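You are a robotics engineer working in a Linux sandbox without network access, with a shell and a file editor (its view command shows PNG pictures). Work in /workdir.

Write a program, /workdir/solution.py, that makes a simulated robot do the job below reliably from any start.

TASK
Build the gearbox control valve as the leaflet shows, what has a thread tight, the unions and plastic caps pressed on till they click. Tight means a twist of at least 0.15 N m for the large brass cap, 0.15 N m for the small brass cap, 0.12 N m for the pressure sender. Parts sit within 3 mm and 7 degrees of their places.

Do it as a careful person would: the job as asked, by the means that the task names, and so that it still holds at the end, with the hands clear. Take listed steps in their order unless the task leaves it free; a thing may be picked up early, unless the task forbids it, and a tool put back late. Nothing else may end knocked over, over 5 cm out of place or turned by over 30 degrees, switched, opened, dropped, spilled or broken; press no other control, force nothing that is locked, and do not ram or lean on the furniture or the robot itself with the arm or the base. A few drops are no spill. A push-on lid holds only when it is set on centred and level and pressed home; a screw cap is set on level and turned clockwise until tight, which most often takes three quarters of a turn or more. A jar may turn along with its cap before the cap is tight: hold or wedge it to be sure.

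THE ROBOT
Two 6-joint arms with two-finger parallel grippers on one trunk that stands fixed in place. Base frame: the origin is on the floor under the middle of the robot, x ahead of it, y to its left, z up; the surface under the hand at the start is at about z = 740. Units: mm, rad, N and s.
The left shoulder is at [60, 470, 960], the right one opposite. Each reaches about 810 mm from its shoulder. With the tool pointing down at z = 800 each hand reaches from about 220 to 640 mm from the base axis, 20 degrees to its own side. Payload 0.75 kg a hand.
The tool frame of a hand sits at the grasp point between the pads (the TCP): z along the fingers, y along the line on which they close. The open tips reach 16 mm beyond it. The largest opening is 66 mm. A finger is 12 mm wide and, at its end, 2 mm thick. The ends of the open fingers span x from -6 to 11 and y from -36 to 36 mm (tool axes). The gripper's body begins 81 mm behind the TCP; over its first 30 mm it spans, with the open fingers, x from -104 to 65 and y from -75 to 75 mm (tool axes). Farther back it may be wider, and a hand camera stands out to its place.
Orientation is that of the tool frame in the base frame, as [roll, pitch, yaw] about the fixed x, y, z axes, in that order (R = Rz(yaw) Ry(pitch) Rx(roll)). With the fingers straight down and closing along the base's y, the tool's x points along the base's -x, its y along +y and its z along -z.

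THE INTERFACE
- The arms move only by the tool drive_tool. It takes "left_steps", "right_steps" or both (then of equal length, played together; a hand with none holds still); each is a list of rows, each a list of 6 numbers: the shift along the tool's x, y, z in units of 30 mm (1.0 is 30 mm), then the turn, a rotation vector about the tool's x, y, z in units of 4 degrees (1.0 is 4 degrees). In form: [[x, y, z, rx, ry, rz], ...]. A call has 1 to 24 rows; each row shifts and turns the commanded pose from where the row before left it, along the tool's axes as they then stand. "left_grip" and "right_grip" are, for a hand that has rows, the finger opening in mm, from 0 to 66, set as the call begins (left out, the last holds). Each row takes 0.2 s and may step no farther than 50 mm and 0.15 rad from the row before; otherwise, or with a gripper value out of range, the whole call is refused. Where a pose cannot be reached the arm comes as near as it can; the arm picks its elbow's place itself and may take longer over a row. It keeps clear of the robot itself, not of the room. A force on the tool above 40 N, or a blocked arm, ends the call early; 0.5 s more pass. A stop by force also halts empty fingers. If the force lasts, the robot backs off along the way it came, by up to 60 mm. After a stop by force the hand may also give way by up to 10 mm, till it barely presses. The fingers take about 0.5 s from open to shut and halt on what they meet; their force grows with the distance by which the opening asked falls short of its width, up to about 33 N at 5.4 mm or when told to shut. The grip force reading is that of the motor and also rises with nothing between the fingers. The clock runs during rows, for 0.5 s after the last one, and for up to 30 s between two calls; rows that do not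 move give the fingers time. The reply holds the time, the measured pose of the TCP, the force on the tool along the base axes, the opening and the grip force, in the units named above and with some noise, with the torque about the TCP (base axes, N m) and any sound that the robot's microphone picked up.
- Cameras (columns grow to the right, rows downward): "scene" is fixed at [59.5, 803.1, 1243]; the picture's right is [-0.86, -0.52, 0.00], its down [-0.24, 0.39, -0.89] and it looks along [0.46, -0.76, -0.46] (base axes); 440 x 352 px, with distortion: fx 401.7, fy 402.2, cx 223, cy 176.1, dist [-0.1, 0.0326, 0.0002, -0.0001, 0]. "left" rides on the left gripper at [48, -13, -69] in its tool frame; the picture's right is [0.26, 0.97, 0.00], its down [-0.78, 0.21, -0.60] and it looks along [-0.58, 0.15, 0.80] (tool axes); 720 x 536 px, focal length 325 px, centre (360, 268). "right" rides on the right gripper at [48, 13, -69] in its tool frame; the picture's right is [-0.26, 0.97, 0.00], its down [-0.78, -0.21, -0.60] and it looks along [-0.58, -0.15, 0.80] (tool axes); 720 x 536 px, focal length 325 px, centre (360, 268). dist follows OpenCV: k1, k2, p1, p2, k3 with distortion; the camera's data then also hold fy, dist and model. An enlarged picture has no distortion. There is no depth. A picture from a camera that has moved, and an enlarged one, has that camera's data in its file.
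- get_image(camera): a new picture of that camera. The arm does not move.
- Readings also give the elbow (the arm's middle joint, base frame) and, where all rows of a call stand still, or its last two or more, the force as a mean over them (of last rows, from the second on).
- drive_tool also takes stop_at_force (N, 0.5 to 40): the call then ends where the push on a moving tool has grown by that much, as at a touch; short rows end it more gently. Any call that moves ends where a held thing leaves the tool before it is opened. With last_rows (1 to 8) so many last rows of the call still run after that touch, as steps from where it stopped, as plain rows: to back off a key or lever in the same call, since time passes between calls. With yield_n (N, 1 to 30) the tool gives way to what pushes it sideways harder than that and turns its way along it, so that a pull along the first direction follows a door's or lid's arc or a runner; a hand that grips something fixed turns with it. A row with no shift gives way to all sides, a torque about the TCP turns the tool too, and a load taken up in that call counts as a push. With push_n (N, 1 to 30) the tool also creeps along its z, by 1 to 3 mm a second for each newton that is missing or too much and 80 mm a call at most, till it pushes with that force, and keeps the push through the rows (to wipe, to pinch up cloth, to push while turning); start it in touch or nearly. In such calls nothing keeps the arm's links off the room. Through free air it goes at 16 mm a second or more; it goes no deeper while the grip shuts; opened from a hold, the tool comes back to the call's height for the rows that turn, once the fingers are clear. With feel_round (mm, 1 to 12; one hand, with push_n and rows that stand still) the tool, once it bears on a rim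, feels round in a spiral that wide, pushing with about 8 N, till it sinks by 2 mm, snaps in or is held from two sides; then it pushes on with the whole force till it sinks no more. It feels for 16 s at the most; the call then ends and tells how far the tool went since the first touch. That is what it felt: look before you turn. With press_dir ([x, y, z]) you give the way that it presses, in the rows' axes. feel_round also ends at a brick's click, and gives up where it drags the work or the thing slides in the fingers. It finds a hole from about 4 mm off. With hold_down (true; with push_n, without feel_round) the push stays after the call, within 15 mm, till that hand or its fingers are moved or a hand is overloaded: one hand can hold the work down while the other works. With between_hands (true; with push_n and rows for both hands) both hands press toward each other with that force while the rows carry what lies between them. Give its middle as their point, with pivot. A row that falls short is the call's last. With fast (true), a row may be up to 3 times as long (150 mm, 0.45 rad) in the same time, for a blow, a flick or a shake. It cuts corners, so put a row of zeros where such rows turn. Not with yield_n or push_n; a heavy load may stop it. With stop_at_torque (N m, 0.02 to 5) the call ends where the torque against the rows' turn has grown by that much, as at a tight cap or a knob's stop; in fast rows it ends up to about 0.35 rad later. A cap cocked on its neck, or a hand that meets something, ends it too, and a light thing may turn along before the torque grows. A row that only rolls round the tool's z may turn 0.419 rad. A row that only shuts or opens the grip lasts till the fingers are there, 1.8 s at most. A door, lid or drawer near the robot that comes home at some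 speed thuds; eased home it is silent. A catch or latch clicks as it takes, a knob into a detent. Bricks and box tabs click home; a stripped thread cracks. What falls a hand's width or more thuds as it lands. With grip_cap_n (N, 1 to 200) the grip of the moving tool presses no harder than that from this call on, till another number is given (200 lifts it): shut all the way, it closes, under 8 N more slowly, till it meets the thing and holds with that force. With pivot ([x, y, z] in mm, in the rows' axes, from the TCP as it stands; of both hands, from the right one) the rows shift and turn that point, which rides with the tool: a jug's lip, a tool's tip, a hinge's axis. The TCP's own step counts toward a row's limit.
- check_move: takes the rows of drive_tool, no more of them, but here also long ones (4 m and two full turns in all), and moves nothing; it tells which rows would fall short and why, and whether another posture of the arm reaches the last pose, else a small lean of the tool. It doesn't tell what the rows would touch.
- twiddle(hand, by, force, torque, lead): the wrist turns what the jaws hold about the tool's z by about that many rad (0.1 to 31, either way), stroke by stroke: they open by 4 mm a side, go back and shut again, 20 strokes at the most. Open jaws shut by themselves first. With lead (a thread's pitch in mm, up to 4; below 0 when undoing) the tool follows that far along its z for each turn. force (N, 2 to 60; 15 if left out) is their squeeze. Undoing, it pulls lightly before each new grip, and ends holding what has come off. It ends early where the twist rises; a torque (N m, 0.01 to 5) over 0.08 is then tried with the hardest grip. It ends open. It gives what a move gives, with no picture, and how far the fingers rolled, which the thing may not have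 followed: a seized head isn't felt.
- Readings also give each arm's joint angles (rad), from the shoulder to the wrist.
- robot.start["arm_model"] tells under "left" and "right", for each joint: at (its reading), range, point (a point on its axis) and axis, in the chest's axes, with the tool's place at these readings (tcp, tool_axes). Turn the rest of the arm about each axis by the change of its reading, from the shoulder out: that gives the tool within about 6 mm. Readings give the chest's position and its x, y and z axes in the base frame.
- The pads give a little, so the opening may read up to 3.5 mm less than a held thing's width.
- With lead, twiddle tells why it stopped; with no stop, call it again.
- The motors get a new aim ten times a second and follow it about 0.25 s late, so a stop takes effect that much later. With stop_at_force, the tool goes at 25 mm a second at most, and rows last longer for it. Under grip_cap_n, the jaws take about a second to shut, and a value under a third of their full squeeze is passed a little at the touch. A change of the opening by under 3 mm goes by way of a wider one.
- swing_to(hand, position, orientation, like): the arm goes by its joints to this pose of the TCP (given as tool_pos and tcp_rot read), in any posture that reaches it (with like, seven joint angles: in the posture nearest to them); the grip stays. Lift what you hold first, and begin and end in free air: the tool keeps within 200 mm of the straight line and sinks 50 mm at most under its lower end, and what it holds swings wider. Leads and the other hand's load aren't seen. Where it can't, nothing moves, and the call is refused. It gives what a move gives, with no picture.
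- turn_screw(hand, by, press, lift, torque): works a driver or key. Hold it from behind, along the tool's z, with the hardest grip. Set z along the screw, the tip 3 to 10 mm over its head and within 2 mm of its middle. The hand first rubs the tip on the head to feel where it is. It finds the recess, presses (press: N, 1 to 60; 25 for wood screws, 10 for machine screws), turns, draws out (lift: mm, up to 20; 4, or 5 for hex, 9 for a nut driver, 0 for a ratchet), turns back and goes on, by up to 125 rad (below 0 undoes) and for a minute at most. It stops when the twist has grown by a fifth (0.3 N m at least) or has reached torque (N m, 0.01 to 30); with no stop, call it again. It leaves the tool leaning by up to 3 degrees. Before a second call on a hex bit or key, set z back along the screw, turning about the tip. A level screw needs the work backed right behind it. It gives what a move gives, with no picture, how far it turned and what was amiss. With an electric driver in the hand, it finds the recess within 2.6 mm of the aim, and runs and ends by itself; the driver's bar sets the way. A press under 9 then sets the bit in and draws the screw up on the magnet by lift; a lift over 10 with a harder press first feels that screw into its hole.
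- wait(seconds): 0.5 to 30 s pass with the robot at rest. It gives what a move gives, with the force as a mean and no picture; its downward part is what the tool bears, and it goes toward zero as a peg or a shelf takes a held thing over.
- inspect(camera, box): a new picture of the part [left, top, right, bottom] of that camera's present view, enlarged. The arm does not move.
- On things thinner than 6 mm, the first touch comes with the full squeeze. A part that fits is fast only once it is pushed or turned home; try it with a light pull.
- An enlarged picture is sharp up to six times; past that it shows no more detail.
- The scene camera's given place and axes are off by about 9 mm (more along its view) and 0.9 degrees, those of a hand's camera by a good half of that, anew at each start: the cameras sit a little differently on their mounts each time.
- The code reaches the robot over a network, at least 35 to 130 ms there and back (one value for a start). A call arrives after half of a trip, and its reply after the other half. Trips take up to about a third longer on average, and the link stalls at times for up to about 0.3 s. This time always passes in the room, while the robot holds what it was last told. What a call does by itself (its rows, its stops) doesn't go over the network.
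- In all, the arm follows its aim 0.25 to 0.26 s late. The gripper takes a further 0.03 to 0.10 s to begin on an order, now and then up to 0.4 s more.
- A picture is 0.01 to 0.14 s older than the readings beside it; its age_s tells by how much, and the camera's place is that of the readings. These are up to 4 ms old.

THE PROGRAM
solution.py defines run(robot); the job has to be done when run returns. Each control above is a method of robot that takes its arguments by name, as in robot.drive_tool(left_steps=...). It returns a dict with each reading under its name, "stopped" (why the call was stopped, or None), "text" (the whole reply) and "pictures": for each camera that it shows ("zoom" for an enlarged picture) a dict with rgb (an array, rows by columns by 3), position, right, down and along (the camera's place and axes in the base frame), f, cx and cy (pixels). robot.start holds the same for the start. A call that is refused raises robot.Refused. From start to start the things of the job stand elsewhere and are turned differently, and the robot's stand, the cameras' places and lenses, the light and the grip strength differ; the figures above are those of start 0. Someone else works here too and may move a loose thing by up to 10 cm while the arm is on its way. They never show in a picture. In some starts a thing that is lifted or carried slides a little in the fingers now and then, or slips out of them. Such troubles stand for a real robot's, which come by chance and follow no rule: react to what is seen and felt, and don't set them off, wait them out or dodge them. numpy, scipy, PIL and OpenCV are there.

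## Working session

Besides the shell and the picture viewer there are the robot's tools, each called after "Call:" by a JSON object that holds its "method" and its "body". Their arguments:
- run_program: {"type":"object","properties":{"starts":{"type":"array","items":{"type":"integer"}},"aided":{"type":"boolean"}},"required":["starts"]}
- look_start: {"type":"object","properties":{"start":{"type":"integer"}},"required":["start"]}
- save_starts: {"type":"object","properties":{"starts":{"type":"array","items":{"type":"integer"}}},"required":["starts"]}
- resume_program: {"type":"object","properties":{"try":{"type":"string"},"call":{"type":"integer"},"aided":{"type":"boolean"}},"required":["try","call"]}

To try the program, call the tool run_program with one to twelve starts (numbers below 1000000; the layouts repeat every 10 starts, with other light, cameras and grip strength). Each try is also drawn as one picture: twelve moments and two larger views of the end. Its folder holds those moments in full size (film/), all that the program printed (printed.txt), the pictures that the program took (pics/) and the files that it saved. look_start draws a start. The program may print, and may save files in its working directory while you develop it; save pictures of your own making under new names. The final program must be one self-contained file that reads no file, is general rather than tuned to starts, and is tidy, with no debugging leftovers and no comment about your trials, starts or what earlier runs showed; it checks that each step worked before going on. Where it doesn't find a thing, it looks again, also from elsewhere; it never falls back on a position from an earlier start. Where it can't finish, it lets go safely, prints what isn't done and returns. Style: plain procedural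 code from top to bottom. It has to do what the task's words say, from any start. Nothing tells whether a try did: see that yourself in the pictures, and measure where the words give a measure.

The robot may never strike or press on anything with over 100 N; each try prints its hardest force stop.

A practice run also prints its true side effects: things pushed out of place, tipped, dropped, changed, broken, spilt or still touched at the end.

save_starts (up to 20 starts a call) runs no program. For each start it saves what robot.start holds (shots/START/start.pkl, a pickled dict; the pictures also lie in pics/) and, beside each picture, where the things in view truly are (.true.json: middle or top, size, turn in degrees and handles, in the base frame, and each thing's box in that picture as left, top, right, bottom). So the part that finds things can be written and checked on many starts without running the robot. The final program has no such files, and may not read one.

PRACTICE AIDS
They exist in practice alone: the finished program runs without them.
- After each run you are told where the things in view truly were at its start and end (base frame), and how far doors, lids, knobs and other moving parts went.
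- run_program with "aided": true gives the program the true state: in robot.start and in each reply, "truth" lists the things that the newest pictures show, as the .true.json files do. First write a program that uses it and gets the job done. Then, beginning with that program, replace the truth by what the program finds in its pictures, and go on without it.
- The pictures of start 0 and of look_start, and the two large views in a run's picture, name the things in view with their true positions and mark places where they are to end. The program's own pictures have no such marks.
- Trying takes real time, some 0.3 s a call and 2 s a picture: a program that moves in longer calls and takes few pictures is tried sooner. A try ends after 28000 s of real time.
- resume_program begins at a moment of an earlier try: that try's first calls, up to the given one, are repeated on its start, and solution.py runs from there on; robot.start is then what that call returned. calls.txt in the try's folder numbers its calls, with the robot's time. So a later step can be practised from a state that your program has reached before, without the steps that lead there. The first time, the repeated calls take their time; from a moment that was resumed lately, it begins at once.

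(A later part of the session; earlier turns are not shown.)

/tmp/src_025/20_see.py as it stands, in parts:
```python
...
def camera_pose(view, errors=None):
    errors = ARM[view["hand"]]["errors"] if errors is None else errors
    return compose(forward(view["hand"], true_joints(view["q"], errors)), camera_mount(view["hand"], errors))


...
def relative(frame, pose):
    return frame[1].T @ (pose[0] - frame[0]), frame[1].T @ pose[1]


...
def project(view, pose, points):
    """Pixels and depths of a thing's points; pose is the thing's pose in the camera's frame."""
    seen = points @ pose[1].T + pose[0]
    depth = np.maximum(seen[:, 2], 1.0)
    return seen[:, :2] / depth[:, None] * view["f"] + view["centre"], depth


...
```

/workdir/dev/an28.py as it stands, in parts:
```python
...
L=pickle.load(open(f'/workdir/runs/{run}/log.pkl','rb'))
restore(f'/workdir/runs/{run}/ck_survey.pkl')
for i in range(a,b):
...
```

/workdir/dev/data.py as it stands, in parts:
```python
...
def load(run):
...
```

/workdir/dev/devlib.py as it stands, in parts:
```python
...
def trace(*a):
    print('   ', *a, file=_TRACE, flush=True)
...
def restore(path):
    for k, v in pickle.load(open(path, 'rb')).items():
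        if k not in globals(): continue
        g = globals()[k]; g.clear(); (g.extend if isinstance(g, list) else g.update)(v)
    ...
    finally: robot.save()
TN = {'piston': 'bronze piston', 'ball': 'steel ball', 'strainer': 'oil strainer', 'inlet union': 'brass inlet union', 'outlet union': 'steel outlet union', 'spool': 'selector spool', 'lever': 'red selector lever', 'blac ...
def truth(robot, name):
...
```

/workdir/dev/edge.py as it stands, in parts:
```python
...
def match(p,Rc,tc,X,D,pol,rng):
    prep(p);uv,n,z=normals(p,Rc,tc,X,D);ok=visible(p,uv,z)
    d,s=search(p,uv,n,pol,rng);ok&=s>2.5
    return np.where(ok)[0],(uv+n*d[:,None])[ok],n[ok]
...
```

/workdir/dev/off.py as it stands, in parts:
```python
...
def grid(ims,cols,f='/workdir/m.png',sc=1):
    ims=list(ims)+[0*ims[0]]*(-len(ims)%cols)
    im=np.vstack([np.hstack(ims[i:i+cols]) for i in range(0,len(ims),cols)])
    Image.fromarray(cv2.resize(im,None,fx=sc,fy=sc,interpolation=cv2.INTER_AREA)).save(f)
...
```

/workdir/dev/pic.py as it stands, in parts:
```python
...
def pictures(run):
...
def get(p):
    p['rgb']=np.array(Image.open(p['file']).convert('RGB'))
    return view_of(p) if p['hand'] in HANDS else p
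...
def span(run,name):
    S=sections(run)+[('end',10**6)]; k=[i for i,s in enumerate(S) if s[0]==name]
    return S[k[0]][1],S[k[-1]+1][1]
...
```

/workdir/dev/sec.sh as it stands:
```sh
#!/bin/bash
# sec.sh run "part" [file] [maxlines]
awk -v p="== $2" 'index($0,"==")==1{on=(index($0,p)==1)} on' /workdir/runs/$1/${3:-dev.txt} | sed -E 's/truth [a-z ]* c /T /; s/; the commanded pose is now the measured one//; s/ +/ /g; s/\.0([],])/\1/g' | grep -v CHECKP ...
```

```bash
cd /workdir; for r in runs/026_start10?; do echo $r $(grep -h "^END" $r/dev.txt | sed -E 's/a (sharp )?//g' | cut -c1-260); done; grep -h "tight" runs/026_*/dev.txt | cut -c1-150 | head -40
```

```text
runs/026_start100 END 15 5 ['snap', 'snap', 'snap', 'snap', 'pop', 'snap', 'snap'] 2628.6 cpu 951 wall 4107
runs/026_start101 END 15 5 ['snap', 'snap', 'snap', 'snap', 'snap'] 1973.5 cpu 260 wall 2960
runs/026_start102 END 15 5 ['snap', 'snap', 'snap', 'snap, pop', 'snap', 'snap'] 1842.7 cpu 203 wall 2912
runs/026_start103 END 15 5 ['snap', 'snap', 'snap', 'snap', 'snap'] 1618.2 cpu 127 wall 2532
runs/026_start104 END 15 5 ['snap', 'snap', 'snap', 'pop', 'snap', 'snap', 'snap'] 1925.0 cpu 332 wall 3009
runs/026_start105 END 15 5 ['snap', 'snap', 'snap', 'snap', 'snap'] 1832.4 cpu 220 wall 2906
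runs/026_start106 END 15 5 ['snap', 'snap', 'snap', 'snap', 'snap'] 1806.6 cpu 191 wall 2756
runs/026_start107 END 15 5 ['snap', 'snap', 'snap', 'pop', 'snap', 'pop', 'snap', 'snap', 'snap'] 1690.0 cpu 102 wall 2692
runs/026_start108 END 15 5 ['snap', 'snap', 'snap', 'snap', 'snap'] 2152.2 cpu 284 wall 3198
runs/026_start109 END 15 5 ['snap', 'snap', 'snap', 'snap', 'snap'] 1716.3 cpu 121 wall 2652
  tight at 1446 loose 0.04 [-0.01 -0.01 -0.01 -0.03  0.    0.    0.01  0.02  0.02  0.09  0.13  0.16  0.22  0.23  0.24  0.46]
  tight at 1450 loose 0.04 [ 0.05 -0.01  0.02 -0.05  0.03 -0.03  0.    0.    0.    0.08  0.12  0.16  0.2   0.25  0.26  0.29  0.38]
  hex tight 6 21.5 [0.25 0.37] truth pressure sender c [496.0, 39.0, 806.0] inblock [77.  21.7] z [787.0, 824.0] yaw -48.0 tilt 0
  tight at 1506 loose 0.045 [-0.02 -0.01 -0.   -0.01 -0.   -0.03  0.01  0.01  0.01 -0.03 -0.    0.01 -0.01  0.01 -0.   -0.   -0.07  0.03 -0.01 -0.    
  tight at 1474 loose 0.045 [0.03 0.07 0.01 0.07 0.06 0.04 0.03 0.04 0.04 0.1  0.15 0.17 0.24 0.27 0.24 0.64]
  hex tight 3 21.1 [0.55] truth pressure sender c [513.0, 45.0, 806.0] inblock [75.4 21.6] z [787.0, 824.0] yaw -101.0 tilt 0
  tight at 1446 loose 0.05 [-0.02  0.    0.05 -0.04 -0.01  0.01  0.01  0.02  0.01  0.08  0.1   0.13  0.19  0.26  0.26  0.64]
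  tight at 1446 loose 0.06 [-0.01  0.01 -0.02 -0.01 -0.01 -0.01  0.    0.03  0.02  0.11  0.12  0.12  0.16  0.25  0.26  0.63]
  hex tight 3 21.0 [0.36] truth pressure sender c [493.0, 36.0, 806.0] inblock [76. 23.] z [787.0, 824.0] yaw -45.0 tilt 0
  tight at 1506 loose 0.04 [-0.01 -0.01 -0.03 -0.02 -0.04  0.    0.01 -0.03 -0.02 -0.02 -0.05 -0.02  0.04  0.   -0.03  0.01 -0.01 -0.01  0.   -0.02  0
  tight at 1506 loose 0.03 [ 0.05  0.01  0.    0.02  0.01 -0.02  0.04  0.03 -0.04  0.    0.04  0.03  0.02  0.01  0.01  0.03  0.07  0.11  0.14  0.16  0
  hex tight 3 20.9 [0.41] truth pressure sender c [524.0, 32.0, 806.0] inblock [76.4 22.3] z [787.0, 824.0] yaw -42.0 tilt 0
  tight at 1442 loose 0.07 [-0.04  0.02 -0.03  0.02 -0.01 -0.03  0.01 -0.04  0.04  0.11  0.1   0.14  0.19  0.23  0.43]
  tight at 1446 loose 0.07 [ 0.    0.01  0.   -0.01 -0.01  0.02 -0.01  0.03  0.05  0.05  0.11  0.14  0.16  0.28  0.18  0.39]
  hex tight 3 21.2 [0.44] truth pressure sender c [581.0, 27.0, 806.0] inblock [76.6 22.4] z [787.0, 824.0] yaw -15.0 tilt 0
  tight at 1446 loose 0.03 [ 0.    0.02 -0.01  0.01  0.02 -0.01  0.    0.    0.09  0.1   0.18  0.21  0.26  0.23  0.25  0.54]
  tight at 1446 loose 0.04 [-0.04 -0.04  0.   -0.04  0.01 -0.02 -0.01  0.02  0.05  0.08  0.12  0.16  0.22  0.23  0.25  0.41]
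  hex tight 12 21.3 [0.08 0.13 0.18 0.4 ] truth pressure sender c [535.0, 44.0, 806.0] inblock [75.2 23.3] z [787.0, 824.0] yaw -41.0 tilt 0
  tight at 1446 loose 0.03 [ 0.01  0.02 -0.01  0.    0.   -0.01  0.04  0.01  0.08  0.08  0.15  0.2   0.23  0.26  0.25  0.61]
  tight at 1446 loose 0.06 [-0.03 -0.04 -0.03  0.    0.01  0.04  0.    0.    0.08  0.11  0.13  0.19  0.21  0.24  0.21  0.6 ]
  hex tight 3 20.9 [0.42] truth pressure sender c [600.0, 51.0, 806.0] inblock [75.  21.3] z [787.0, 824.0] yaw -87.0 tilt 0
  tight at 1474 loose 0.06 [ 0.03 -0.24  0.14  0.13  0.15  0.16  0.13  0.04  0.14  0.12  0.16  0.2   0.22  0.21  0.22  0.5 ]
  tight at 1446 loose 0.08 [-0.04 -0.02  0.02 -0.02 -0.03 -0.02  0.01  0.05  0.14  0.13  0.16  0.17  0.21  0.2   0.21  0.47]
  hex tight 3 21.2 [0.41] truth pressure sender c [556.0, -29.0, 806.0] inblock [76.  21.4] z [787.0, 824.0] yaw -18.0 tilt 0
  tight at 1446 loose 0.05 [-0.03  0.   -0.04 -0.01 -0.01  0.04 -0.02  0.05  0.07  0.1   0.16  0.24  0.25  0.25  0.29  0.57]
  tight at 1442 loose 0.07 [-0.06 -0.03 -0.03 -0.01 -0.03 -0.02  0.05  0.08  0.1   0.14  0.18  0.18  0.25  0.23  0.39]
  hex tight 3 21.3 [0.58] truth pressure sender c [590.0, 10.0, 806.0] inblock [76.  22.9] z [787.0, 824.0] yaw -14.0 tilt 0
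  tight at 1450 loose 0.05 [-0.04  0.   -0.02  0.   -0.03 -0.04  0.01  0.01 -0.01  0.1   0.12  0.19  0.21  0.26  0.21  0.35  0.41]
  tight at 1514 loose 0.07 [ 0.01 -0.01  0.    0.02  0.01 -0.02 -0.05 -0.03 -0.01  0.   -0.01  0.02  0.01  0.04  0.05  0.07  0.08  0.12  0.15  0.19  0
  hex tight 12 21.4 [0.23 0.24 0.3  0.35] truth pressure sender c [603.0, 44.0, 806.0] inblock [76.4 20.8] z [787.0, 824.0] yaw -14.0 tilt 0
```

```bash
cd /workdir; W=190 dev/sec.sh 026_start106 "blue dust" dev.txt 40 | tail -14; grep -h "done truth blue" runs/02[3456]*/dev.txt | grep -o "z \[[0-9., ]*\]" | sort | uniq -c;  W=200 dev/sec.sh 026_start100 "outlet union" dev.txt 60 | grep -v "seen twice\|shut t\|in hand"
```

```text
 shut t 1633.1 p [ 0.42 -0.58 0.2 ] [-0.03 0.16 0.39] F [-3.71, 6.97, 1.74] T [-0.16, -0.06, 0.01] w 16.3 32.8 
 in hand [0.36 0.42 0.69 0.14 0.37 0. ] 0.89 57 slid [ 0.32 0.44 0.69 0.46 0.68 -0. ] 0.88 56
 carried T [556, 45, 844] inblock [ 62.8 -21.5] z [834, 853] yaw -59.0 tilt 1 stretch 585
 block seen [ 0.1 0.13 -0.17 0.07 -0.06 -0.01] 0.72 373 1
 stretch 582 570
 sunk [-0.27 0.04 -7.11] way 6.5 [ 0.65 -0.37]
 enter 0 from [ 0.55 0.2 -0.39] to [-0.27 0.04 -7.11] 6.5
 block seen [-0.11 -0.16 -0.04 -0.1 0.18 0.01] 0.79 372 1
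 seat 1.5 0.64 at end 0.64
 call 995 drive_tool ['heard: snap']
 pressed from [-1.19 -0.51 2.53] lean 21 4 ['snap']
 block seen [-0.02 0.05 -0.22 0.18 -0.06 0.03] 0.73 360 1
 seat 2.5 0.65 at end 0.65
 done T [548, 53, 814] inblock [ 52.1 -25.4] z [805, 823] yaw -60.0 tilt 0
     25 z [804.0, 822.0]
      1 z [805.0, 823.0]
== outlet union 741 1232.9 cpu 118 wall 1973
 first plan right [330. -40. 740.] 8 36 58
 seen [ 1.02 0.81 -0.27 0.05 -0.08 1.6 ] 0.77 T [499, -159, 765] inblock [267.5 75.8] z [748, 782] yaw -101.0 tilt 0
RESULT dropped outlet union 55 T [486, -182, 768] inblock [293.1 69.2] z [755, 781] yaw 116.0 tilt 90
TROUBLE dropped T [486, -182, 768] inblock [293.1 69.2] z [755, 781] yaw 116.0 tilt 90 [0, 0]
 search [([490, -177, 767], 89, np.float64(0.67)), ([490, -177, 767], 89, np.float64(0.67)), ([494, -175, 768], 106, np.float64(0.5)), ([611, -98, 767], 90, np.float64(0.5))]
 tumbling (np.float64(0.2045258247666897), 'right') (np.float64(0.00047417523331031217), 'right')
 seen [ 0.29 -0.12 -0.21 -1.82 -0.27 -0.02] 0.67 T [486, -182, 768] inblock [293.1 69.2] z [755, 781] yaw 116.0 tilt 90
 to spot 0.06 [360. 80. 740.] 0 lean 11
 carried T [358, 76, 769] inblock [ 77. -121.2] z [755, 783] yaw 150.0 tilt 91
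 stood [-0.15 -0.26 0.17] [-4.8 -9.4 6.8]
 search [([448, -41, 754], 67, np.float64(0.52)), ([366, 78, 747], 105, np.float64(0.48)), ([463, -43, 754], 68, np.float64(0.46)), ([361, 79, 752], 66, np.float64(0.43))]
 search [([365, 76, 748], 91, np.float64(0.51)), ([366, 79, 748], 108, np.float64(0.47)), ([365, 83, 748], 89, np.float64(0.45)), ([366, 82, 751], 69, np.float64(0.44))]
 search [([490, 13, 750], 111, np.float64(0.43)), ([490, 13, 750], 111, np.float64(0.43)), ([417, -56, 752], 67, np.float64(0.37)), ([475, 19, 751], 86, np.float64(0.35))]
 search [([659, 11, 749], 88, np.float64(0.43)), ([662, 176, 751], 108, np.float64(0.42)), ([664, 22, 753], 66, np.float64(0.41)), ([664, 15, 748], 109, np.float64(0.41))]
 search [([475, 197, 804], 69, np.float64(0.51)), ([474, 203, 803], 112, np.float64(0.48)), ([479, 208, 805], 105, np.float64(0.47)), ([478, 210, 803], 88, np.float64(0.46))]
 search [([659, 24, 750], 93, np.float64(0.45)), ([659, 6, 748], 95, np.float64(0.45)), ([663, 27, 753], 66, np.float64(0.44)), ([659, 24, 751], 109, np.float64(0.43))]
 search [([658, 202, 749], 86, np.float64(0.51)), ([663, 177, 757], 179, np.float64(0.44)), ([653, 195, 749], 68, np.float64(0.44)), ([663, 173, 749], 92, np.float64(0.44))]
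 search [([438, -247, 752], 87, np.float64(0.39)), ([473, -253, 752], 88, np.float64(0.38)), ([429, -245, 747], 114, np.float64(0.37)), ([463, -251, 747], 112, np.float64(0.37))]
MOVED call 827 folded blue t-shirt [344, 861, 769] -89.0 0 -> [361, 866, 749] -91.0 0
MOVED call 828 folded blue t-shirt [361, 866, 749] -91.0 0 -> [344, 861, 769] -89.0 0
MOVED call 828 folded blue t-shirt [344, 861, 769] -89.0 0 -> [361, 866, 749] -91.0 0
 search [([428, 331, 766], 89, np.float64(0.39)), ([416, 485, 750], 91, np.float64(0.39)), ([416, 489, 751], 66, np.float64(0.38)), ([425, 339, 769], 108, np.float64(0.37))]
 search [([664, -193, 749], 90, np.float64(0.5)), ([662, -183, 749], 89, np.float64(0.43)), ([664, -195, 749], 67, np.float64(0.39)), ([557, -367, 754], 60, np.float64(0.37))]
MOVED call 837 folded blue t-shirt [361, 866, 749] -91.0 0 -> [344, 861, 769] -89.0 0
 search [([589, 414, 765], 111, np.float64(0.25)), ([562, 346, 771], 67, np.float64(0.24)), ([567, 360, 769], 64, np.float64(0.24)), ([567, 347, 769], 69, np.float64(0.23))]
 tumbling (np.float64(0.681757028138914), 'right') (np.float64(0.2265648617502009), 'left')
 seen [ 1.58 1.32 -3.11 1.74 0.06 -0.01] 0.09 T [365, 73, 750] inblock [ 78.1 -113.7] z [737, 763] yaw 149.0 tilt 90
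TROUBLE the outlet union is not where it was T [365, 73, 750] inblock [ 78.1 -113.7] z [737, 763] yaw 149.0 tilt 90 [24.4, 66]
 search [([502, 8, 753], 70, np.float64(0.45)), ([366, 78, 749], 90, np.float64(0.37)), ([493, -150, 766], 47, np.float64(0.35)), ([428, 24, 750], 113, np.float64(0.35))]
 search [([444, 24, 752], 64, np.float64(0.38)), ([445, 25, 751], 72, np.float64(0.37)), ([436, 26, 752], 68, np.float64(0.37)), ([493, 9, 750], 115, np.float64(0.36))]
 search [([655, 23, 753], 72, np.float64(0.46)), ([660, -30, 748], 94, np.float64(0.43)), ([657, 26, 751], 72, np.float64(0.41)), ([659, 29, 750], 93, np.float64(0.4))]
 search [([365, 75, 747], 90, np.float64(0.56)), ([367, 78, 747], 107, np.float64(0.51)), ([365, 80, 748], 106, np.float64(0.48)), ([368, 81, 747], 94, np.float64(0.43))]
 search [([659, 10, 748], 89, np.float64(0.47)), ([657, 4, 751], 68, np.float64(0.43)), ([663, 176, 751], 108, np.float64(0.42)), ([661, 10, 751], 109, np.float64(0.42))]
 search [([425, -245, 753], 88, np.float64(0.43)), ([471, -253, 750], 109, np.float64(0.4)), ([484, -344, 753], 65, np.float64(0.39)), ([429, -245, 748], 113, np.float64(0.37))]
 search [([663, -183, 749], 87, np.float64(0.4)), ([663, -196, 751], 68, np.float64(0.39)), ([664, -191, 749], 106, np.float64(0.38)), ([663, -190, 749], 74, np.float64(0.37))]
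 search [([473, 203, 805], 66, np.float64(0.51)), ([473, 201, 804], 69, np.float64(0.49)), ([472, 199, 804], 108, np.float64(0.49)), ([482, 207, 803], 90, np.float64(0.49))]
 search [([657, 202, 750], 86, np.float64(0.49)), ([651, 194, 750], 69, np.float64(0.45)), ([652, 196, 750], 68, np.float64(0.45)), ([663, 173, 749], 92, np.float64(0.44))]
MOVED call 885 folded blue t-shirt [344, 861, 769] -89.0 0 -> [361, 866, 749] -91.0 0
MOVED call 886 folded blue t-shirt [361, 866, 749] -91.0 0 -> [344, 861, 769] -89.0 0
MOVED call 886 folded blue t-shirt [344, 861, 769] -89.0 0 -> [361, 866, 749] -91.0 0
MOVED call 887 folded blue t-shirt [361, 866, 749] -91.0 0 -> [344, 861, 769] -89.0 0
 search [([416, 489, 751], 69, np.float64(0.39)), ([415, 488, 751], 70, np.float64(0.37)), ([403, 425, 752], 70, np.float64(0.36)), ([428, 338, 767], 110, np.float64(0.36))]
 search [([550, 364, 768], 107, np.float64(0.27)), ([548, 370, 770], 67, np.float64(0.24)), ([549, 371, 770], 68, np.float64(0.24)), ([569, 354, 769], 70, np.float64(0.22))]
 tumbling (np.float64(0.04492965203875957), 'left') (np.float64(7.034796124043651e-05), 'left')
 seen [ 0.5 0.4 0.42 -1.09 -1.11 0.05] 0.56 T [365, 73, 750] inblock [ 78.1 -113.7] z [737, 763] yaw 149.0 tilt 90
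 to spot 0.02 [320. -70. 740.] -30 lean 55
 carried T [317, -69, 773] inblock [ 227.7 -123.3] z [756, 790] yaw -160.0 tilt 0
 stood [ 0.52 -2.12 3.57] [-5. 6.5 5.9]
 search [([322, -70, 758], 0, np.float64(0.77)), ([319, -72, 755], 177, np.float64(0.49)), ([326, -67, 752], 66, np.float64(0.48)), ([322, -74, 749], 105, np.float64(0.4))]
 left plan 0.0 10 -64 -44 0
 seen [-2.23 -0.05 0.13 0.11 0.04 -0.06] 0.71 T [319, -74, 757] inblock [ 232. -120.1] z [740, 774] yaw -161.0 tilt 0
```

```bash
cd /workdir; python3 - <<'E'
import pickle,numpy as np
L=pickle.load(open('/workdir/runs/026_start106/log.pkl','rb'))
last=None
for i,(n,k,d) in enumerate(L):
    if i>965 and d.get('truth'):
        t=[(x['name'][:6],x['centre'],x.get('foot_top_z'),x.get('tilt')) for x in d['truth'] if 'outlet' in x['name'] or 'blue dust' in x['name']]
        if t!=last or d.get('heard'): print(i,n,d.get('left_width'),d.get('left_wrist_force'),t,d.get('heard'))
        last=t
print([x for x in L[1000][2]['truth'] if 'blue dust' in x['name']])
E
W=150 dev/sec.sh 026_start106 "blue dust" trace.txt 200 | grep -A25 "seat 1.5"
```

```text
966 get_image None None [('steel ', [548.0, 53.0, 802.0], [785.0, 819.0], 0), ('blue d', [330.0, -39.0, 749.0], [740.0, 758.0], 0)] None
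974 drive_tool 16.3 [-2.9, 6.2, 0.6] [('steel ', [548.0, 53.0, 802.0], [785.0, 819.0], 0), ('blue d', [330.0, -39.0, 749.0], [740.0, 759.0], 1)] None
975 drive_tool 16.3 [1.1, 0.3, -3.3] [('steel ', [548.0, 53.0, 802.0], [785.0, 819.0], 0), ('blue d', [330.0, -39.0, 750.0], [741.0, 760.0], 1)] None
976 drive_tool 16.3 [0.1, -1.2, -4.2] [('steel ', [548.0, 53.0, 802.0], [785.0, 819.0], 0), ('blue d', [330.0, -38.0, 753.0], [744.0, 763.0], 1)] None
977 drive_tool 16.3 [2.1, -2.0, 2.1] [('steel ', [548.0, 53.0, 802.0], [785.0, 819.0], 0), ('blue d', [556.0, 45.0, 844.0], [834.0, 853.0], 1)] None
979 drive_tool 16.3 [9.6, -9.3, -1.0] [('steel ', [548.0, 53.0, 802.0], [785.0, 819.0], 0), ('blue d', [551.0, 49.0, 834.0], [825.0, 843.0], 0)] None
980 drive_tool 16.3 [9.8, -10.0, -1.4] [('steel ', [548.0, 53.0, 802.0], [785.0, 819.0], 0), ('blue d', [551.0, 50.0, 832.0], [823.0, 841.0], 0)] None
981 drive_tool 16.3 [10.8, -10.0, -1.9] [('steel ', [548.0, 53.0, 802.0], [785.0, 819.0], 0), ('blue d', [549.0, 52.0, 830.0], [821.0, 839.0], 0)] None
982 drive_tool 16.3 [11.0, -8.8, -1.5] [('steel ', [548.0, 53.0, 802.0], [785.0, 819.0], 0), ('blue d', [548.0, 53.0, 828.0], [819.0, 837.0], 0)] None
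983 drive_tool 16.3 [-2.3, 2.4, 1.2] [('steel ', [548.0, 53.0, 802.0], [785.0, 819.0], 0), ('blue d', [548.0, 53.0, 826.0], [817.0, 835.0], 0)] None
984 drive_tool 16.3 [-2.2, 2.6, 2.5] [('steel ', [548.0, 53.0, 802.0], [785.0, 819.0], 0), ('blue d', [547.0, 53.0, 823.0], [814.0, 832.0], 0)] None
985 drive_tool 16.3 [-8.6, 7.1, 0.0] [('steel ', [548.0, 53.0, 802.0], [785.0, 819.0], 0), ('blue d', [547.0, 53.0, 821.0], [812.0, 830.0], 1)] None
987 drive_tool 30.7 [-4.8, 3.6, -1.6] [('steel ', [548.0, 53.0, 802.0], [785.0, 819.0], 0), ('blue d', [548.0, 53.0, 814.0], [805.0, 823.0], 0)] None
995 drive_tool 0.0 [0.6, -0.9, 2.7] [('steel ', [548.0, 53.0, 802.0], [785.0, 819.0], 0), ('blue d', [548.0, 53.0, 814.0], [805.0, 824.0], 0)] snap
997 drive_tool 0.0 [-0.1, 0.7, -4.0] [('steel ', [548.0, 53.0, 802.0], [785.0, 819.0], 0), ('blue d', [548.0, 53.0, 814.0], [805.0, 823.0], 0)] None
1115 drive_tool 0.0 [-1.3, 0.0, 2.0] [('steel ', [548.0, 53.0, 802.0], [785.0, 819.0], 0), ('blue d', [548.0, 53.0, 814.0], [805.0, 823.0], 0)] snap
[{'name': 'blue dust cap', 'centre': [548.0, 53.0, 814.0], 'size': [18.0, 18.0, 18.0], 'yaw': -60.0, 'tilt': 0, 'foot_top_z': [805.0, 823.0]}]
 seat 1.5 0.64 at end 0.64
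 lower [-1.51 -0.55 4.76] 0.9 1.6 [ 2. -8. -4. -0. 6. -0.]
 lower [-1.94 -0.53 1.5 ] 1.2 0.1 [-1. -6. -4. 0. 9. -4.]
 lower [-2.19 -0.51 -0.47] 2.0 0.2 [-2. -7. -4. 1. 11. -4.]
 call 995 drive_tool ['heard: snap']
 push 1 [1.55 0.22 0.37] 2.7 [-2. -9. -5. 2. 1. -4.]
 pressed from [-1.19 -0.51 2.53] lean 21 4 ['snap']
 lift [ 0.76 -0.29 3.57] -4.0
 lift [ 0.39 -0.37 6.65] -3.4
 block seen [-0.02 0.05 -0.22 0.18 -0.06 0.03] 0.73 360 1
 seat 2.5 0.65 at end 0.65
 done T [548, 53, 814] inblock [ 52.1 -25.4] z [805, 823] yaw -60.0 tilt 0
```

```bash
cd /workdir; python3 - <<'E'
import glob,re,collections
R=collections.defaultdict(list)
for f in sorted(glob.glob('runs/02[56]*/trace.txt')):
    part=None; L=open(f).read().split('\n')
    for i,l in enumerate(L):
        if l.startswith('=='): part=' '.join(l.split()[1:3])
        if 'heard' in l and 'call' in l:
            m=re.match(r'\s*push (-?[\d.]+) \[.*?\] (-?[\d.]+)',L[i+1])
            R[part].append((m.group(1)+'/'+m.group(2) if m else L[i+1].split()[0])+('P' if 'pop' in l else ''))
for k,v in R.items(): print(k,' '.join(v))
E
```

```text
yellow spring RESULT
pressure sender RESULT
inlet union 3/5.7 4/4.6 1/4.7 1/4.2 2/7.8 4/4.3 lower 1/10.4 2/3.9 5/6.0 3/5.0 4/13.1 1/2.3 3/8.2 2/3.7 4/3.2 1/7.0 2/5.0 1/8.3
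outlet union 3/4.2 3/2.9 RESULT 1/5.1 1/4.7 1/7.3 2/2.3 2/3.3 2/8.4 2/4.2 4/4.9 2/2.7 3/6.2 3/1.8 1/3.8 1/3.1 1/1.9 3/3.6 3/4.3 2/3.4
yellow dust 9/10.2 4/10.6 7/8.4 7/10.5 sinkP 2/2.8 14/15.0 4/5.6 5/7.1 7/9.7 11/5.2 6/6.6 2/5.4 7/7.9 4/6.0 1/11.3 6/9.7 2/10.3 7/8.2 pressedP 1/7.0 3/3.2 4/11.7
blue dust 3/11.3 5/6.4 4/3.7 5/9.7 5/7.7 1/9.5P 1/3.6 2/2.3P 1/8.1 1/10.4P 1/6.1 1/9.7P 1/3.9 7/7.0P 2/2.5 1/10.2P 1/6.4 1/11.0P 1/10.6 6/9.8P 1/9.5 9/9.8P 1/2.2 7/7.9P 1/7.9 10/8.8P 2/1.4 -1/0.6P -2/2.1 11/8.9P 1/10.6 9/8.5P 1/2.5 8/7.5P 2/9.7 11/11.8P 1/9.8 5/9.1 1/4.5P 1/2.7 8/10.2P 1/0.4 10/15.1P 1/8.4 1/9.8P 1/9.9 10/7.0P 2/8.6 2/9.1P 1/4.4 1/9.7P 1/5.6 10/12.5P 2/2.2 3/7.5 8/12.1P 1/3.9 7/6.2P 2/11.2 10/15.9P 1/7.6 1/6.0P 1/4.8 2/11.6P 1/6.9 10/12.4P 1/9.2 11/8.2P 1/9.1 9/10.2P 1/2.4 sinkP 2/4.0 9/11.8P 1/4.5 1/11.5P 1/10.0 9/12.9P 1/11.4 lowerP 1/8.3 12/16.0P 1/3.6 10/2.1P 1/10.9 1/2.1P 4/4.0 lowerP 1/3.7 lowerP 1/5.3 7/9.9 pressedP 1/8.1 5/4.8 6/7.7P 1/9.9 6/6.0 blockP 1/5.4 4/7.3 1/8.2 1/2.7 sinkP 2/6.5 lift 5/9.1 1/9.5
black cap 5/9.9 6/6.6 3/6.2 3/12.8 4/10.9 2/11.3 5/15.3 2/8.3 5/6.0 2/2.0 2/5.9 5/12.6 8/7.3
```

View /workdir/runs/026_start106/film.png

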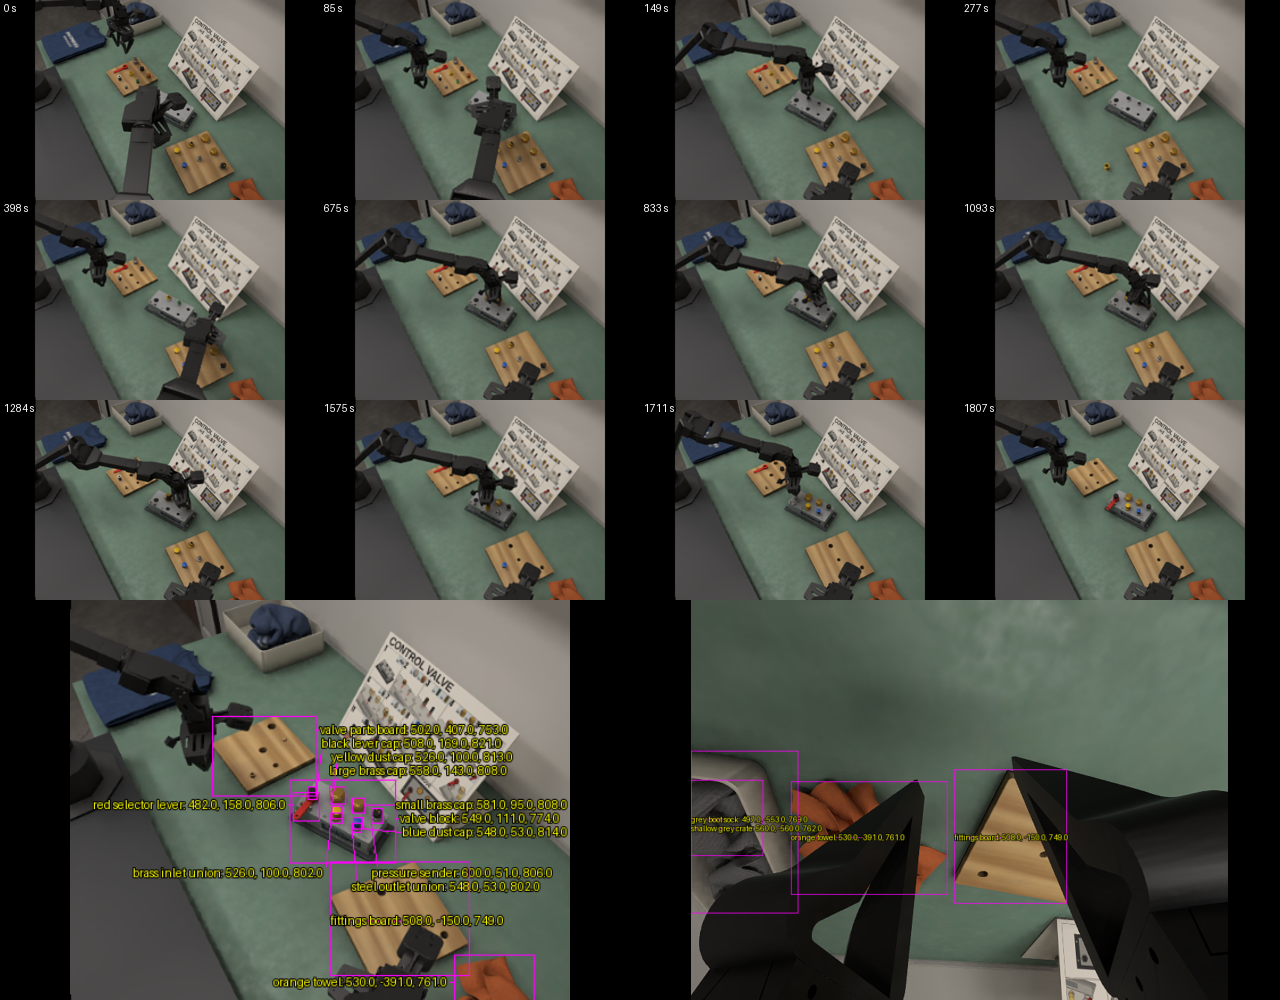

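```bash
cd /workdir; for r in 100 102 104 107; do echo "--- $r"; grep -B4 -A3 "heard.*pop" runs/026_start$r/trace.txt | cut -c1-140; done; grep -h "collar" runs/026*/dev.txt
```

```text
--- 100
    push 5 [-1.23 -0.   -3.56] 8.3 [  2. -13. -10.   1.  -2.   4.]
    push 6 [-1.29 -0.07 -3.65] 8.7 [  2. -15. -12.   1.  -2.   4.]
   call 1102 drive_tool ['heard: snap']
    push 7 [-1.27 -0.01 -4.54] 9.9 [  2. -17. -10.   1.  -7.   4.]
   call 1103 drive_tool ['heard: pop']
  pressed from [3.32 0.13 3.42] lean 7 3 ['snap', 'pop']
    lift [-0.89 -0.04  0.55] -2.3
    lift [-1.26  0.12  2.15] -4.0
--- 102
    push 2 [-0.62  0.08 -1.28] 5.4 [ -2. -11.  -4.   2.  -3.  -8.]
    push 3 [-0.68  0.15 -1.37] 7.2 [ -2. -13.  -5.   2.  -4.  -8.]
    push 4 [-1.05  0.15 -1.66] 6.6 [ -1. -15.  -6.   1.  -3.  -8.]
    push 5 [-1.    0.21 -1.75] 7.7 [ -1. -17.  -8.   1.  -4.  -8.]
   call 919 drive_tool ['heard: snap, pop']
    push 6 [-1.24  0.   -2.47] 7.7 [ -2. -18.  -9.   1.  -4.  -3.]
  pressed from [1.3  0.41 2.34] lean 7 3 ['snap, pop']
    lift [-0.28 -0.72  0.43] -3.6
--- 104
    sink [-0.34 -0.07  1.56] push 2.4 0.9 [  1. -15.   1.  -3.  -7.   3.] [ 0.13  0.31 -0.07]
    sink [-0.41 -0.2   0.54] push 2.4 1.5 [  1. -11.  -5.  -3.   0.   3.] [ 0.19  0.37 -0.09]
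    sunk [-0.41 -0.2  -5.96] way 6.5 [ 0.37 -0.19]
  enter 0 from [ 0.19 -0.73 -0.14] to [-0.41 -0.2  -5.96] 6.5
   call 920 drive_tool ['heard: pop']
  block seen [ 0.07  0.2   0.92 -0.07 -0.17 -0.04] 0.72 514 1
  seat 3.0 0.64 at end 0.64
    lower [ 2.91 -0.21 10.93] 1.6 1.8 [-0. -5. -3.  0.  4. -0.]
--- 107
    push 5 [-0.53 -0.8   0.  ] 9.6 [  1. -15.  -8.   0. -10.  -4.]
    push 6 [-0.85 -1.03 -0.28] 8.8 [  2. -17. -10.  -3. -10.   5.]
   call 888 drive_tool ['heard: snap']
    push 7 [-1.22 -0.63 -0.8 ] 8.2 [  1. -19. -10.   1. -12.   5.]
   call 889 drive_tool ['heard: pop']
  pressed from [2.92 0.23 1.48] lean 19 2 ['snap', 'pop']
    lift [-0.34 -0.1  -0.12] -3.3
    lift [-1.13  0.06  1.38] -3.2
--
    sink [-0.5  -0.11  2.83] push 0.1 1.3 [  1. -12.  17.  -3. -16.  -3.] [-0.35 -0.01  0.23]
    sink [-0.55 -0.08  2.79] push 0.1 2.0 [  1. -10.  -1.  -5.   6.  -3.] [-0.39  0.08  0.27]
    sink [-0.43 -0.16  1.79] push 1.1 2.8 [  1. -12.   2.  -5.  -3.  -3.] [-0.48 -0.01  0.27]
    sink [-0.56 -0.17  1.49] push 1.1 2.9 [  1. -11.  -2.  -5.   1.  -3.] [-0.46  0.02  0.27]
   call 953 drive_tool ['heard: pop']
    sink [-1.47 -0.1  -1.79] push 2.4 1.2 [  1. -14.   8.  -5. -15.  -2.] [-0.47 -0.03  0.26]
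    sunk [-1.47 -0.1  -8.29] way 6.5 [-0.03  0.47]
  enter 0 from [-0.2  -0.31 -0.7 ] to [-1.47 -0.11 -8.29] 6.5
  collar outlet union 3.0 18.8 4 ['snap']
  collar outlet union 3.0 18.5 4 ['snap']
  collar inlet union 3.0 23.6 3 ['snap']
```

```bash
cd /workdir; for r in runs/026_start10?; do grep -H "TROUBLE" $r/dev.txt | grep -v "injected\|dropped" | sed -E 's/runs.026_start//; s/dev.txt:TROUBLE//; s/stopped in row//; s/the commanded pose is now the measured one//; s/inblock \[[^]]*\]//' | cut -c1-200; done; grep -h "^  stretch" runs/026*/dev.txt | awk '{print $3}' | sort -n | tail -22 | tr '\n' ' '; echo; grep -H "  enter [1-9]" runs/026*/dev.txt | cut -c10-120
```

```text
100/ the outlet union is not where it was truth outlet union c [365.0, 73.0, 750.0]  z [737.0, 763.0] yaw 149.0 tilt 90 [24.4, 66.0]
101/ the small brass cap is not where it was truth small brass cap c [405.0, 13.0, 753.0]  z [740.0, 765.0] yaw -64.0 tilt 0 [43.5, 37.3]
101/ the left arm was stopped:  9 (left hand): the held thing left the tool;  truth pressure sender c [305.0, -41.0, 751.0]  z [734.0, 768.0] yaw -61.0 tilt 90 [0.0, 32.3]
101/ the outlet union has tipped so far in the fingers that its port is out of reach truth outlet union c [490.0, 80.0, 822.0]  z [805.0, 839.0] yaw -57.0 tilt 1 [8.5, 21.1]
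105/ the left arm was stopped:  1 (left hand): the held thing left the tool;  truth spool c [569.0, 436.0, 774.0]  z [744.0, 805.0] yaw -109.0 tilt 0 [0.0, 30.5]
105/ the spool has tipped so far in the fingers that its port is out of reach truth spool c [482.0, 174.0, 841.0]  z [809.0, 873.0] yaw -141.0 tilt 5 [13.0, 42.4]
108/ the left arm was stopped:  12 (left hand): the held thing left the tool;  truth piston c [581.0, 278.0, 769.0]  z [758.0, 780.0] yaw -98.0 tilt 0 [0.2, 65.7]
108/ the right arm was stopped:  9 (right hand): the held thing left the tool;  truth inlet union c [539.0, -45.0, 756.0]  z [733.0, 779.0] yaw -28.0 tilt 54 [29.3, 0.1]
109/ the left arm was stopped:  12 (left hand): the held thing left the tool;  truth piston c [588.0, 244.0, 751.0]  z [740.0, 762.0] yaw 81.0 tilt 180 [0.0, 66.0]
572 572 572 572 572 572 572 572 573 573 573 573 573 574 574 575 577 578 587 588 592 608 
start100/dev.txt:  enter 1 from [ 2.67 -0.21 -0.43] to [  0.44   0.37 -32.35] 33
start103/dev.txt:  enter 1 from [-0.21 -0.37 -1.38] to [ -0.53  -0.14 -12.2 ] 12.9
start104/dev.txt:  enter 1 from [ 1.66  0.62 -0.21] to [  0.26  -0.   -31.91] 33
start105/dev.txt:  enter 1 from [-0.28  0.35  9.4 ] to [ 0.77  0.13 -3.17] 6
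start105/dev.txt:  enter 1 from [3.39 0.98 5.07] to [1.19 0.34 4.68] 33
start105/dev.txt:  enter 2 from [ 2.98  0.92 -1.2 ] to [  3.01   2.25 -12.58] 33
start106/dev.txt:  enter 1 from [ 0.55 -0.5   9.92] to [0.13 0.2  0.31] 6
start106/dev.txt:  enter 2 from [ 0.28 -0.44  9.19] to [-0.08 -0.5  -3.28] 6
start107/dev.txt:  enter 1 from [ 0.31  0.41 -0.02] to [ -0.35   0.86 -24.83] 25
start108/dev.txt:  enter 1 from [-0.44  0.21 -1.11] to [ 0.03  0.03 -1.51] 17.8
start108/dev.txt:  enter 2 from [ 0.62 -0.1  -1.09] to [  0.93  -0.06 -18.03] 18.0
start108/dev.txt:  enter 1 from [ 2.19  0.13 -4.52] to [  3.06   0.34 -16.97] 17.4
start108/dev.txt:  enter 1 from [ 1.35 -0.15 -1.19] to [ 1.52 -0.12 -1.22] 4
start108/dev.txt:  enter 1 from [-0.22 -0.49 -0.2 ] to [ -0.57  -0.29 -17.67] 33
```

```bash
cd /workdir; W=190 dev/sec.sh 026_start109 piston dev.txt 30; cat dev/pic.py; ls /workdir /workdir/*.png | head -40
```

```text
== piston 46 115.7 cpu 41 wall 242
 left plan 0.0 14 -18 -32 0
 seen [-0.28 2.42 -0.3 0.03 0.07 -0.64] 0.8 T [592, 302, 769] inblock [-180. 56.1] z [758, 780] yaw -85.0 tilt 0
 seen twice [-0.04 -0.55 1.07 0.18 -0.11 0.89] 0.84
 shut t 126.7 p [ 0.65 0.26 -0.32] [-0.21 -0.15 0.34] F [0.79, 0.18, 5.46] T [0.09, 0.19, -0.01] w 18.6 20.1 
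 call 59 drive_tool ['stopped in row 12 (left hand): the held thing left the tool']
TROUBLE the left arm was stopped: stopped in row 12 (left hand): the held thing left the tool T [588, 244, 751] inblock [-123.6 42.1] z [740, 762] yaw 81.0 tilt 180 [0, 66]
 search [([587, 242, 751], 0, np.float64(0.77)), ([576, 150, 803], 0, np.float64(0.53)), ([715, 179, 749], 0, np.float64(0.47)), ([577, 147, 804], 91, np.float64(0.42))]
 left plan 0.0 14 -23 -32 0
 seen [-0.28 0.04 -0.06 -0.07 0.01 -0. ] 0.83 T [588, 244, 751] inblock [-123.6 42.1] z [740, 762] yaw 81.0 tilt 180
 seen twice [-0.01 0.03 0.16 -0.07 -0.03 -0.73] 0.82
 shut t 180.6 p [-0.54 -2.64 7.18] [ 0.33 -0.57 0.1 ] F [-2.42, 3.27, 8.2] T [0.07, 0.1, -0.04] w 18.5 20.1 
 in hand [-0.25 -0.31 -0.33 0.12 0.12 0. ] 0.92 172 slid [-0.27 -0.4 -0.54 0.31 0.08 0.01] 0.93 174
 carried T [592, 136, 824] inblock [-16.5 27.3] z [813, 835] yaw 74.0 tilt 179 stretch 586
 block seen [-0.01 -0.08 -0.31 0.04 -0.13 0.01] 0.91 147 1
 stretch 582 572
 sunk [ 0.15 0.19 -3.71] way 15.2 [ 0.57 -0.4 ]
 sunk [ -0.17 -0.18 -14.6 ] way 15.2 [ 0.27 -0.21]
 enter 0 from [ 0.03 0.39 -1.64] to [ -0.17 -0.18 -14.6 ] 15.2
 block seen [ 0.12 0.17 -0.45 0.07 -0.18 -0.02] 0.97 139 1
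 seat 28.2 0.46 at end 0.46
 done T [585, 144, 770] inblock [-25.6 21.8] z [759, 781] yaw 76.0 tilt 180
# helpers: pictures of a run with call index, and truth
import sys; sys.path.insert(0,'/workdir/dev')
from off import *
import os
def pictures(run):
    L=pickle.load(open(f'/workdir/runs/{run}/log.pkl','rb'))
    fs=[f for f in sorted(glob.glob(f'/workdir/runs/{run}/pics/*.png'),key=lambda f:int(os.path.basename(f).split('_')[0])) if '/000_' not in f]
    out=[];last=L[0][2];i=0;T={}
    for c,(n,k,r) in enumerate(L):
        for t in r.get('truth',[]): T[t['name']]=t
        if c==0: continue
        if 'left_tool_pos' in r:last=r
        for cam,p in r['pictures'].items():
            p=dict(p);p['file']=fs[i] if i<len(fs) else None;i+=1
            p.update(hand=k.get('camera'),r=last,kind=cam,call=c,truth=dict(T));out.append(p)
    return out,L
def get(p):
    p['rgb']=np.array(Image.open(p['file']).convert('RGB'))
    return view_of(p) if p['hand'] in HANDS else p
def sections(run):
    import re
    return [(m.group(1),int(m.group(2))) for m in re.finditer(r'^== ([a-z ]+) (\d+) ',open(f'/workdir/runs/{run}/dev.txt').read(),re.M)]
def span(run,name):
    S=sections(run)+[('end',10**6)]; k=[i for i,s in enumerate(S) if s[0]==name]
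    return S[k[0]][1],S[k[-1]+1][1]
def ck_before(run,name):
    names=['survey']+list(MOUNTS); restore(f'/workdir/runs/{run}/ck_{names[names.index(name)-1].replace(" ","_")}.pkl')
/workdir/m.png
/workdir/m2.png
/workdir/m_scene.png

/workdir:
__pycache__
build.sh
dev
m.png
m2.png
m_scene.png
mont.py
pics
runs
shots
solution.py
src
src_old1
src_old2
src_old3
src_old4
start0
tab.py
```

```bash
cd /workdir/dev; cat > t23.py <<'E'
from pic import *
run='026_start109'; restore(f'/workdir/runs/{run}/ck_survey.pkl'); P,L=pictures(run); a,b=span(run,'piston'); ims=[]
for p in P:
    if a<p['call']<=b and p['kind']=='left':
        v=get(p); t=p['truth']['bronze piston']; cam=camera_pose(v)
        u=project(v,relative(cam,(np.zeros(3),np.eye(3))),np.array([t['centre']],float))[0][0].astype(int)
        im=cv2.copyMakeBorder((255*(v['rgb']/255)**0.7).astype('u1'),80,80,80,80,cv2.BORDER_CONSTANT)[u[1]+10:u[1]+150,u[0]+10:u[0]+150][::-1,::-1]
        im=cv2.resize(im,None,fx=2.6,fy=2.6,interpolation=cv2.INTER_CUBIC); cv2.putText(im,f"{p['call']} tilt {t['tilt']}",(5,20),0,0.7,(255,255,0),2); ims.append(im)
grid(ims,4)
E
python3 t23.py
```

```text
(no output)
```

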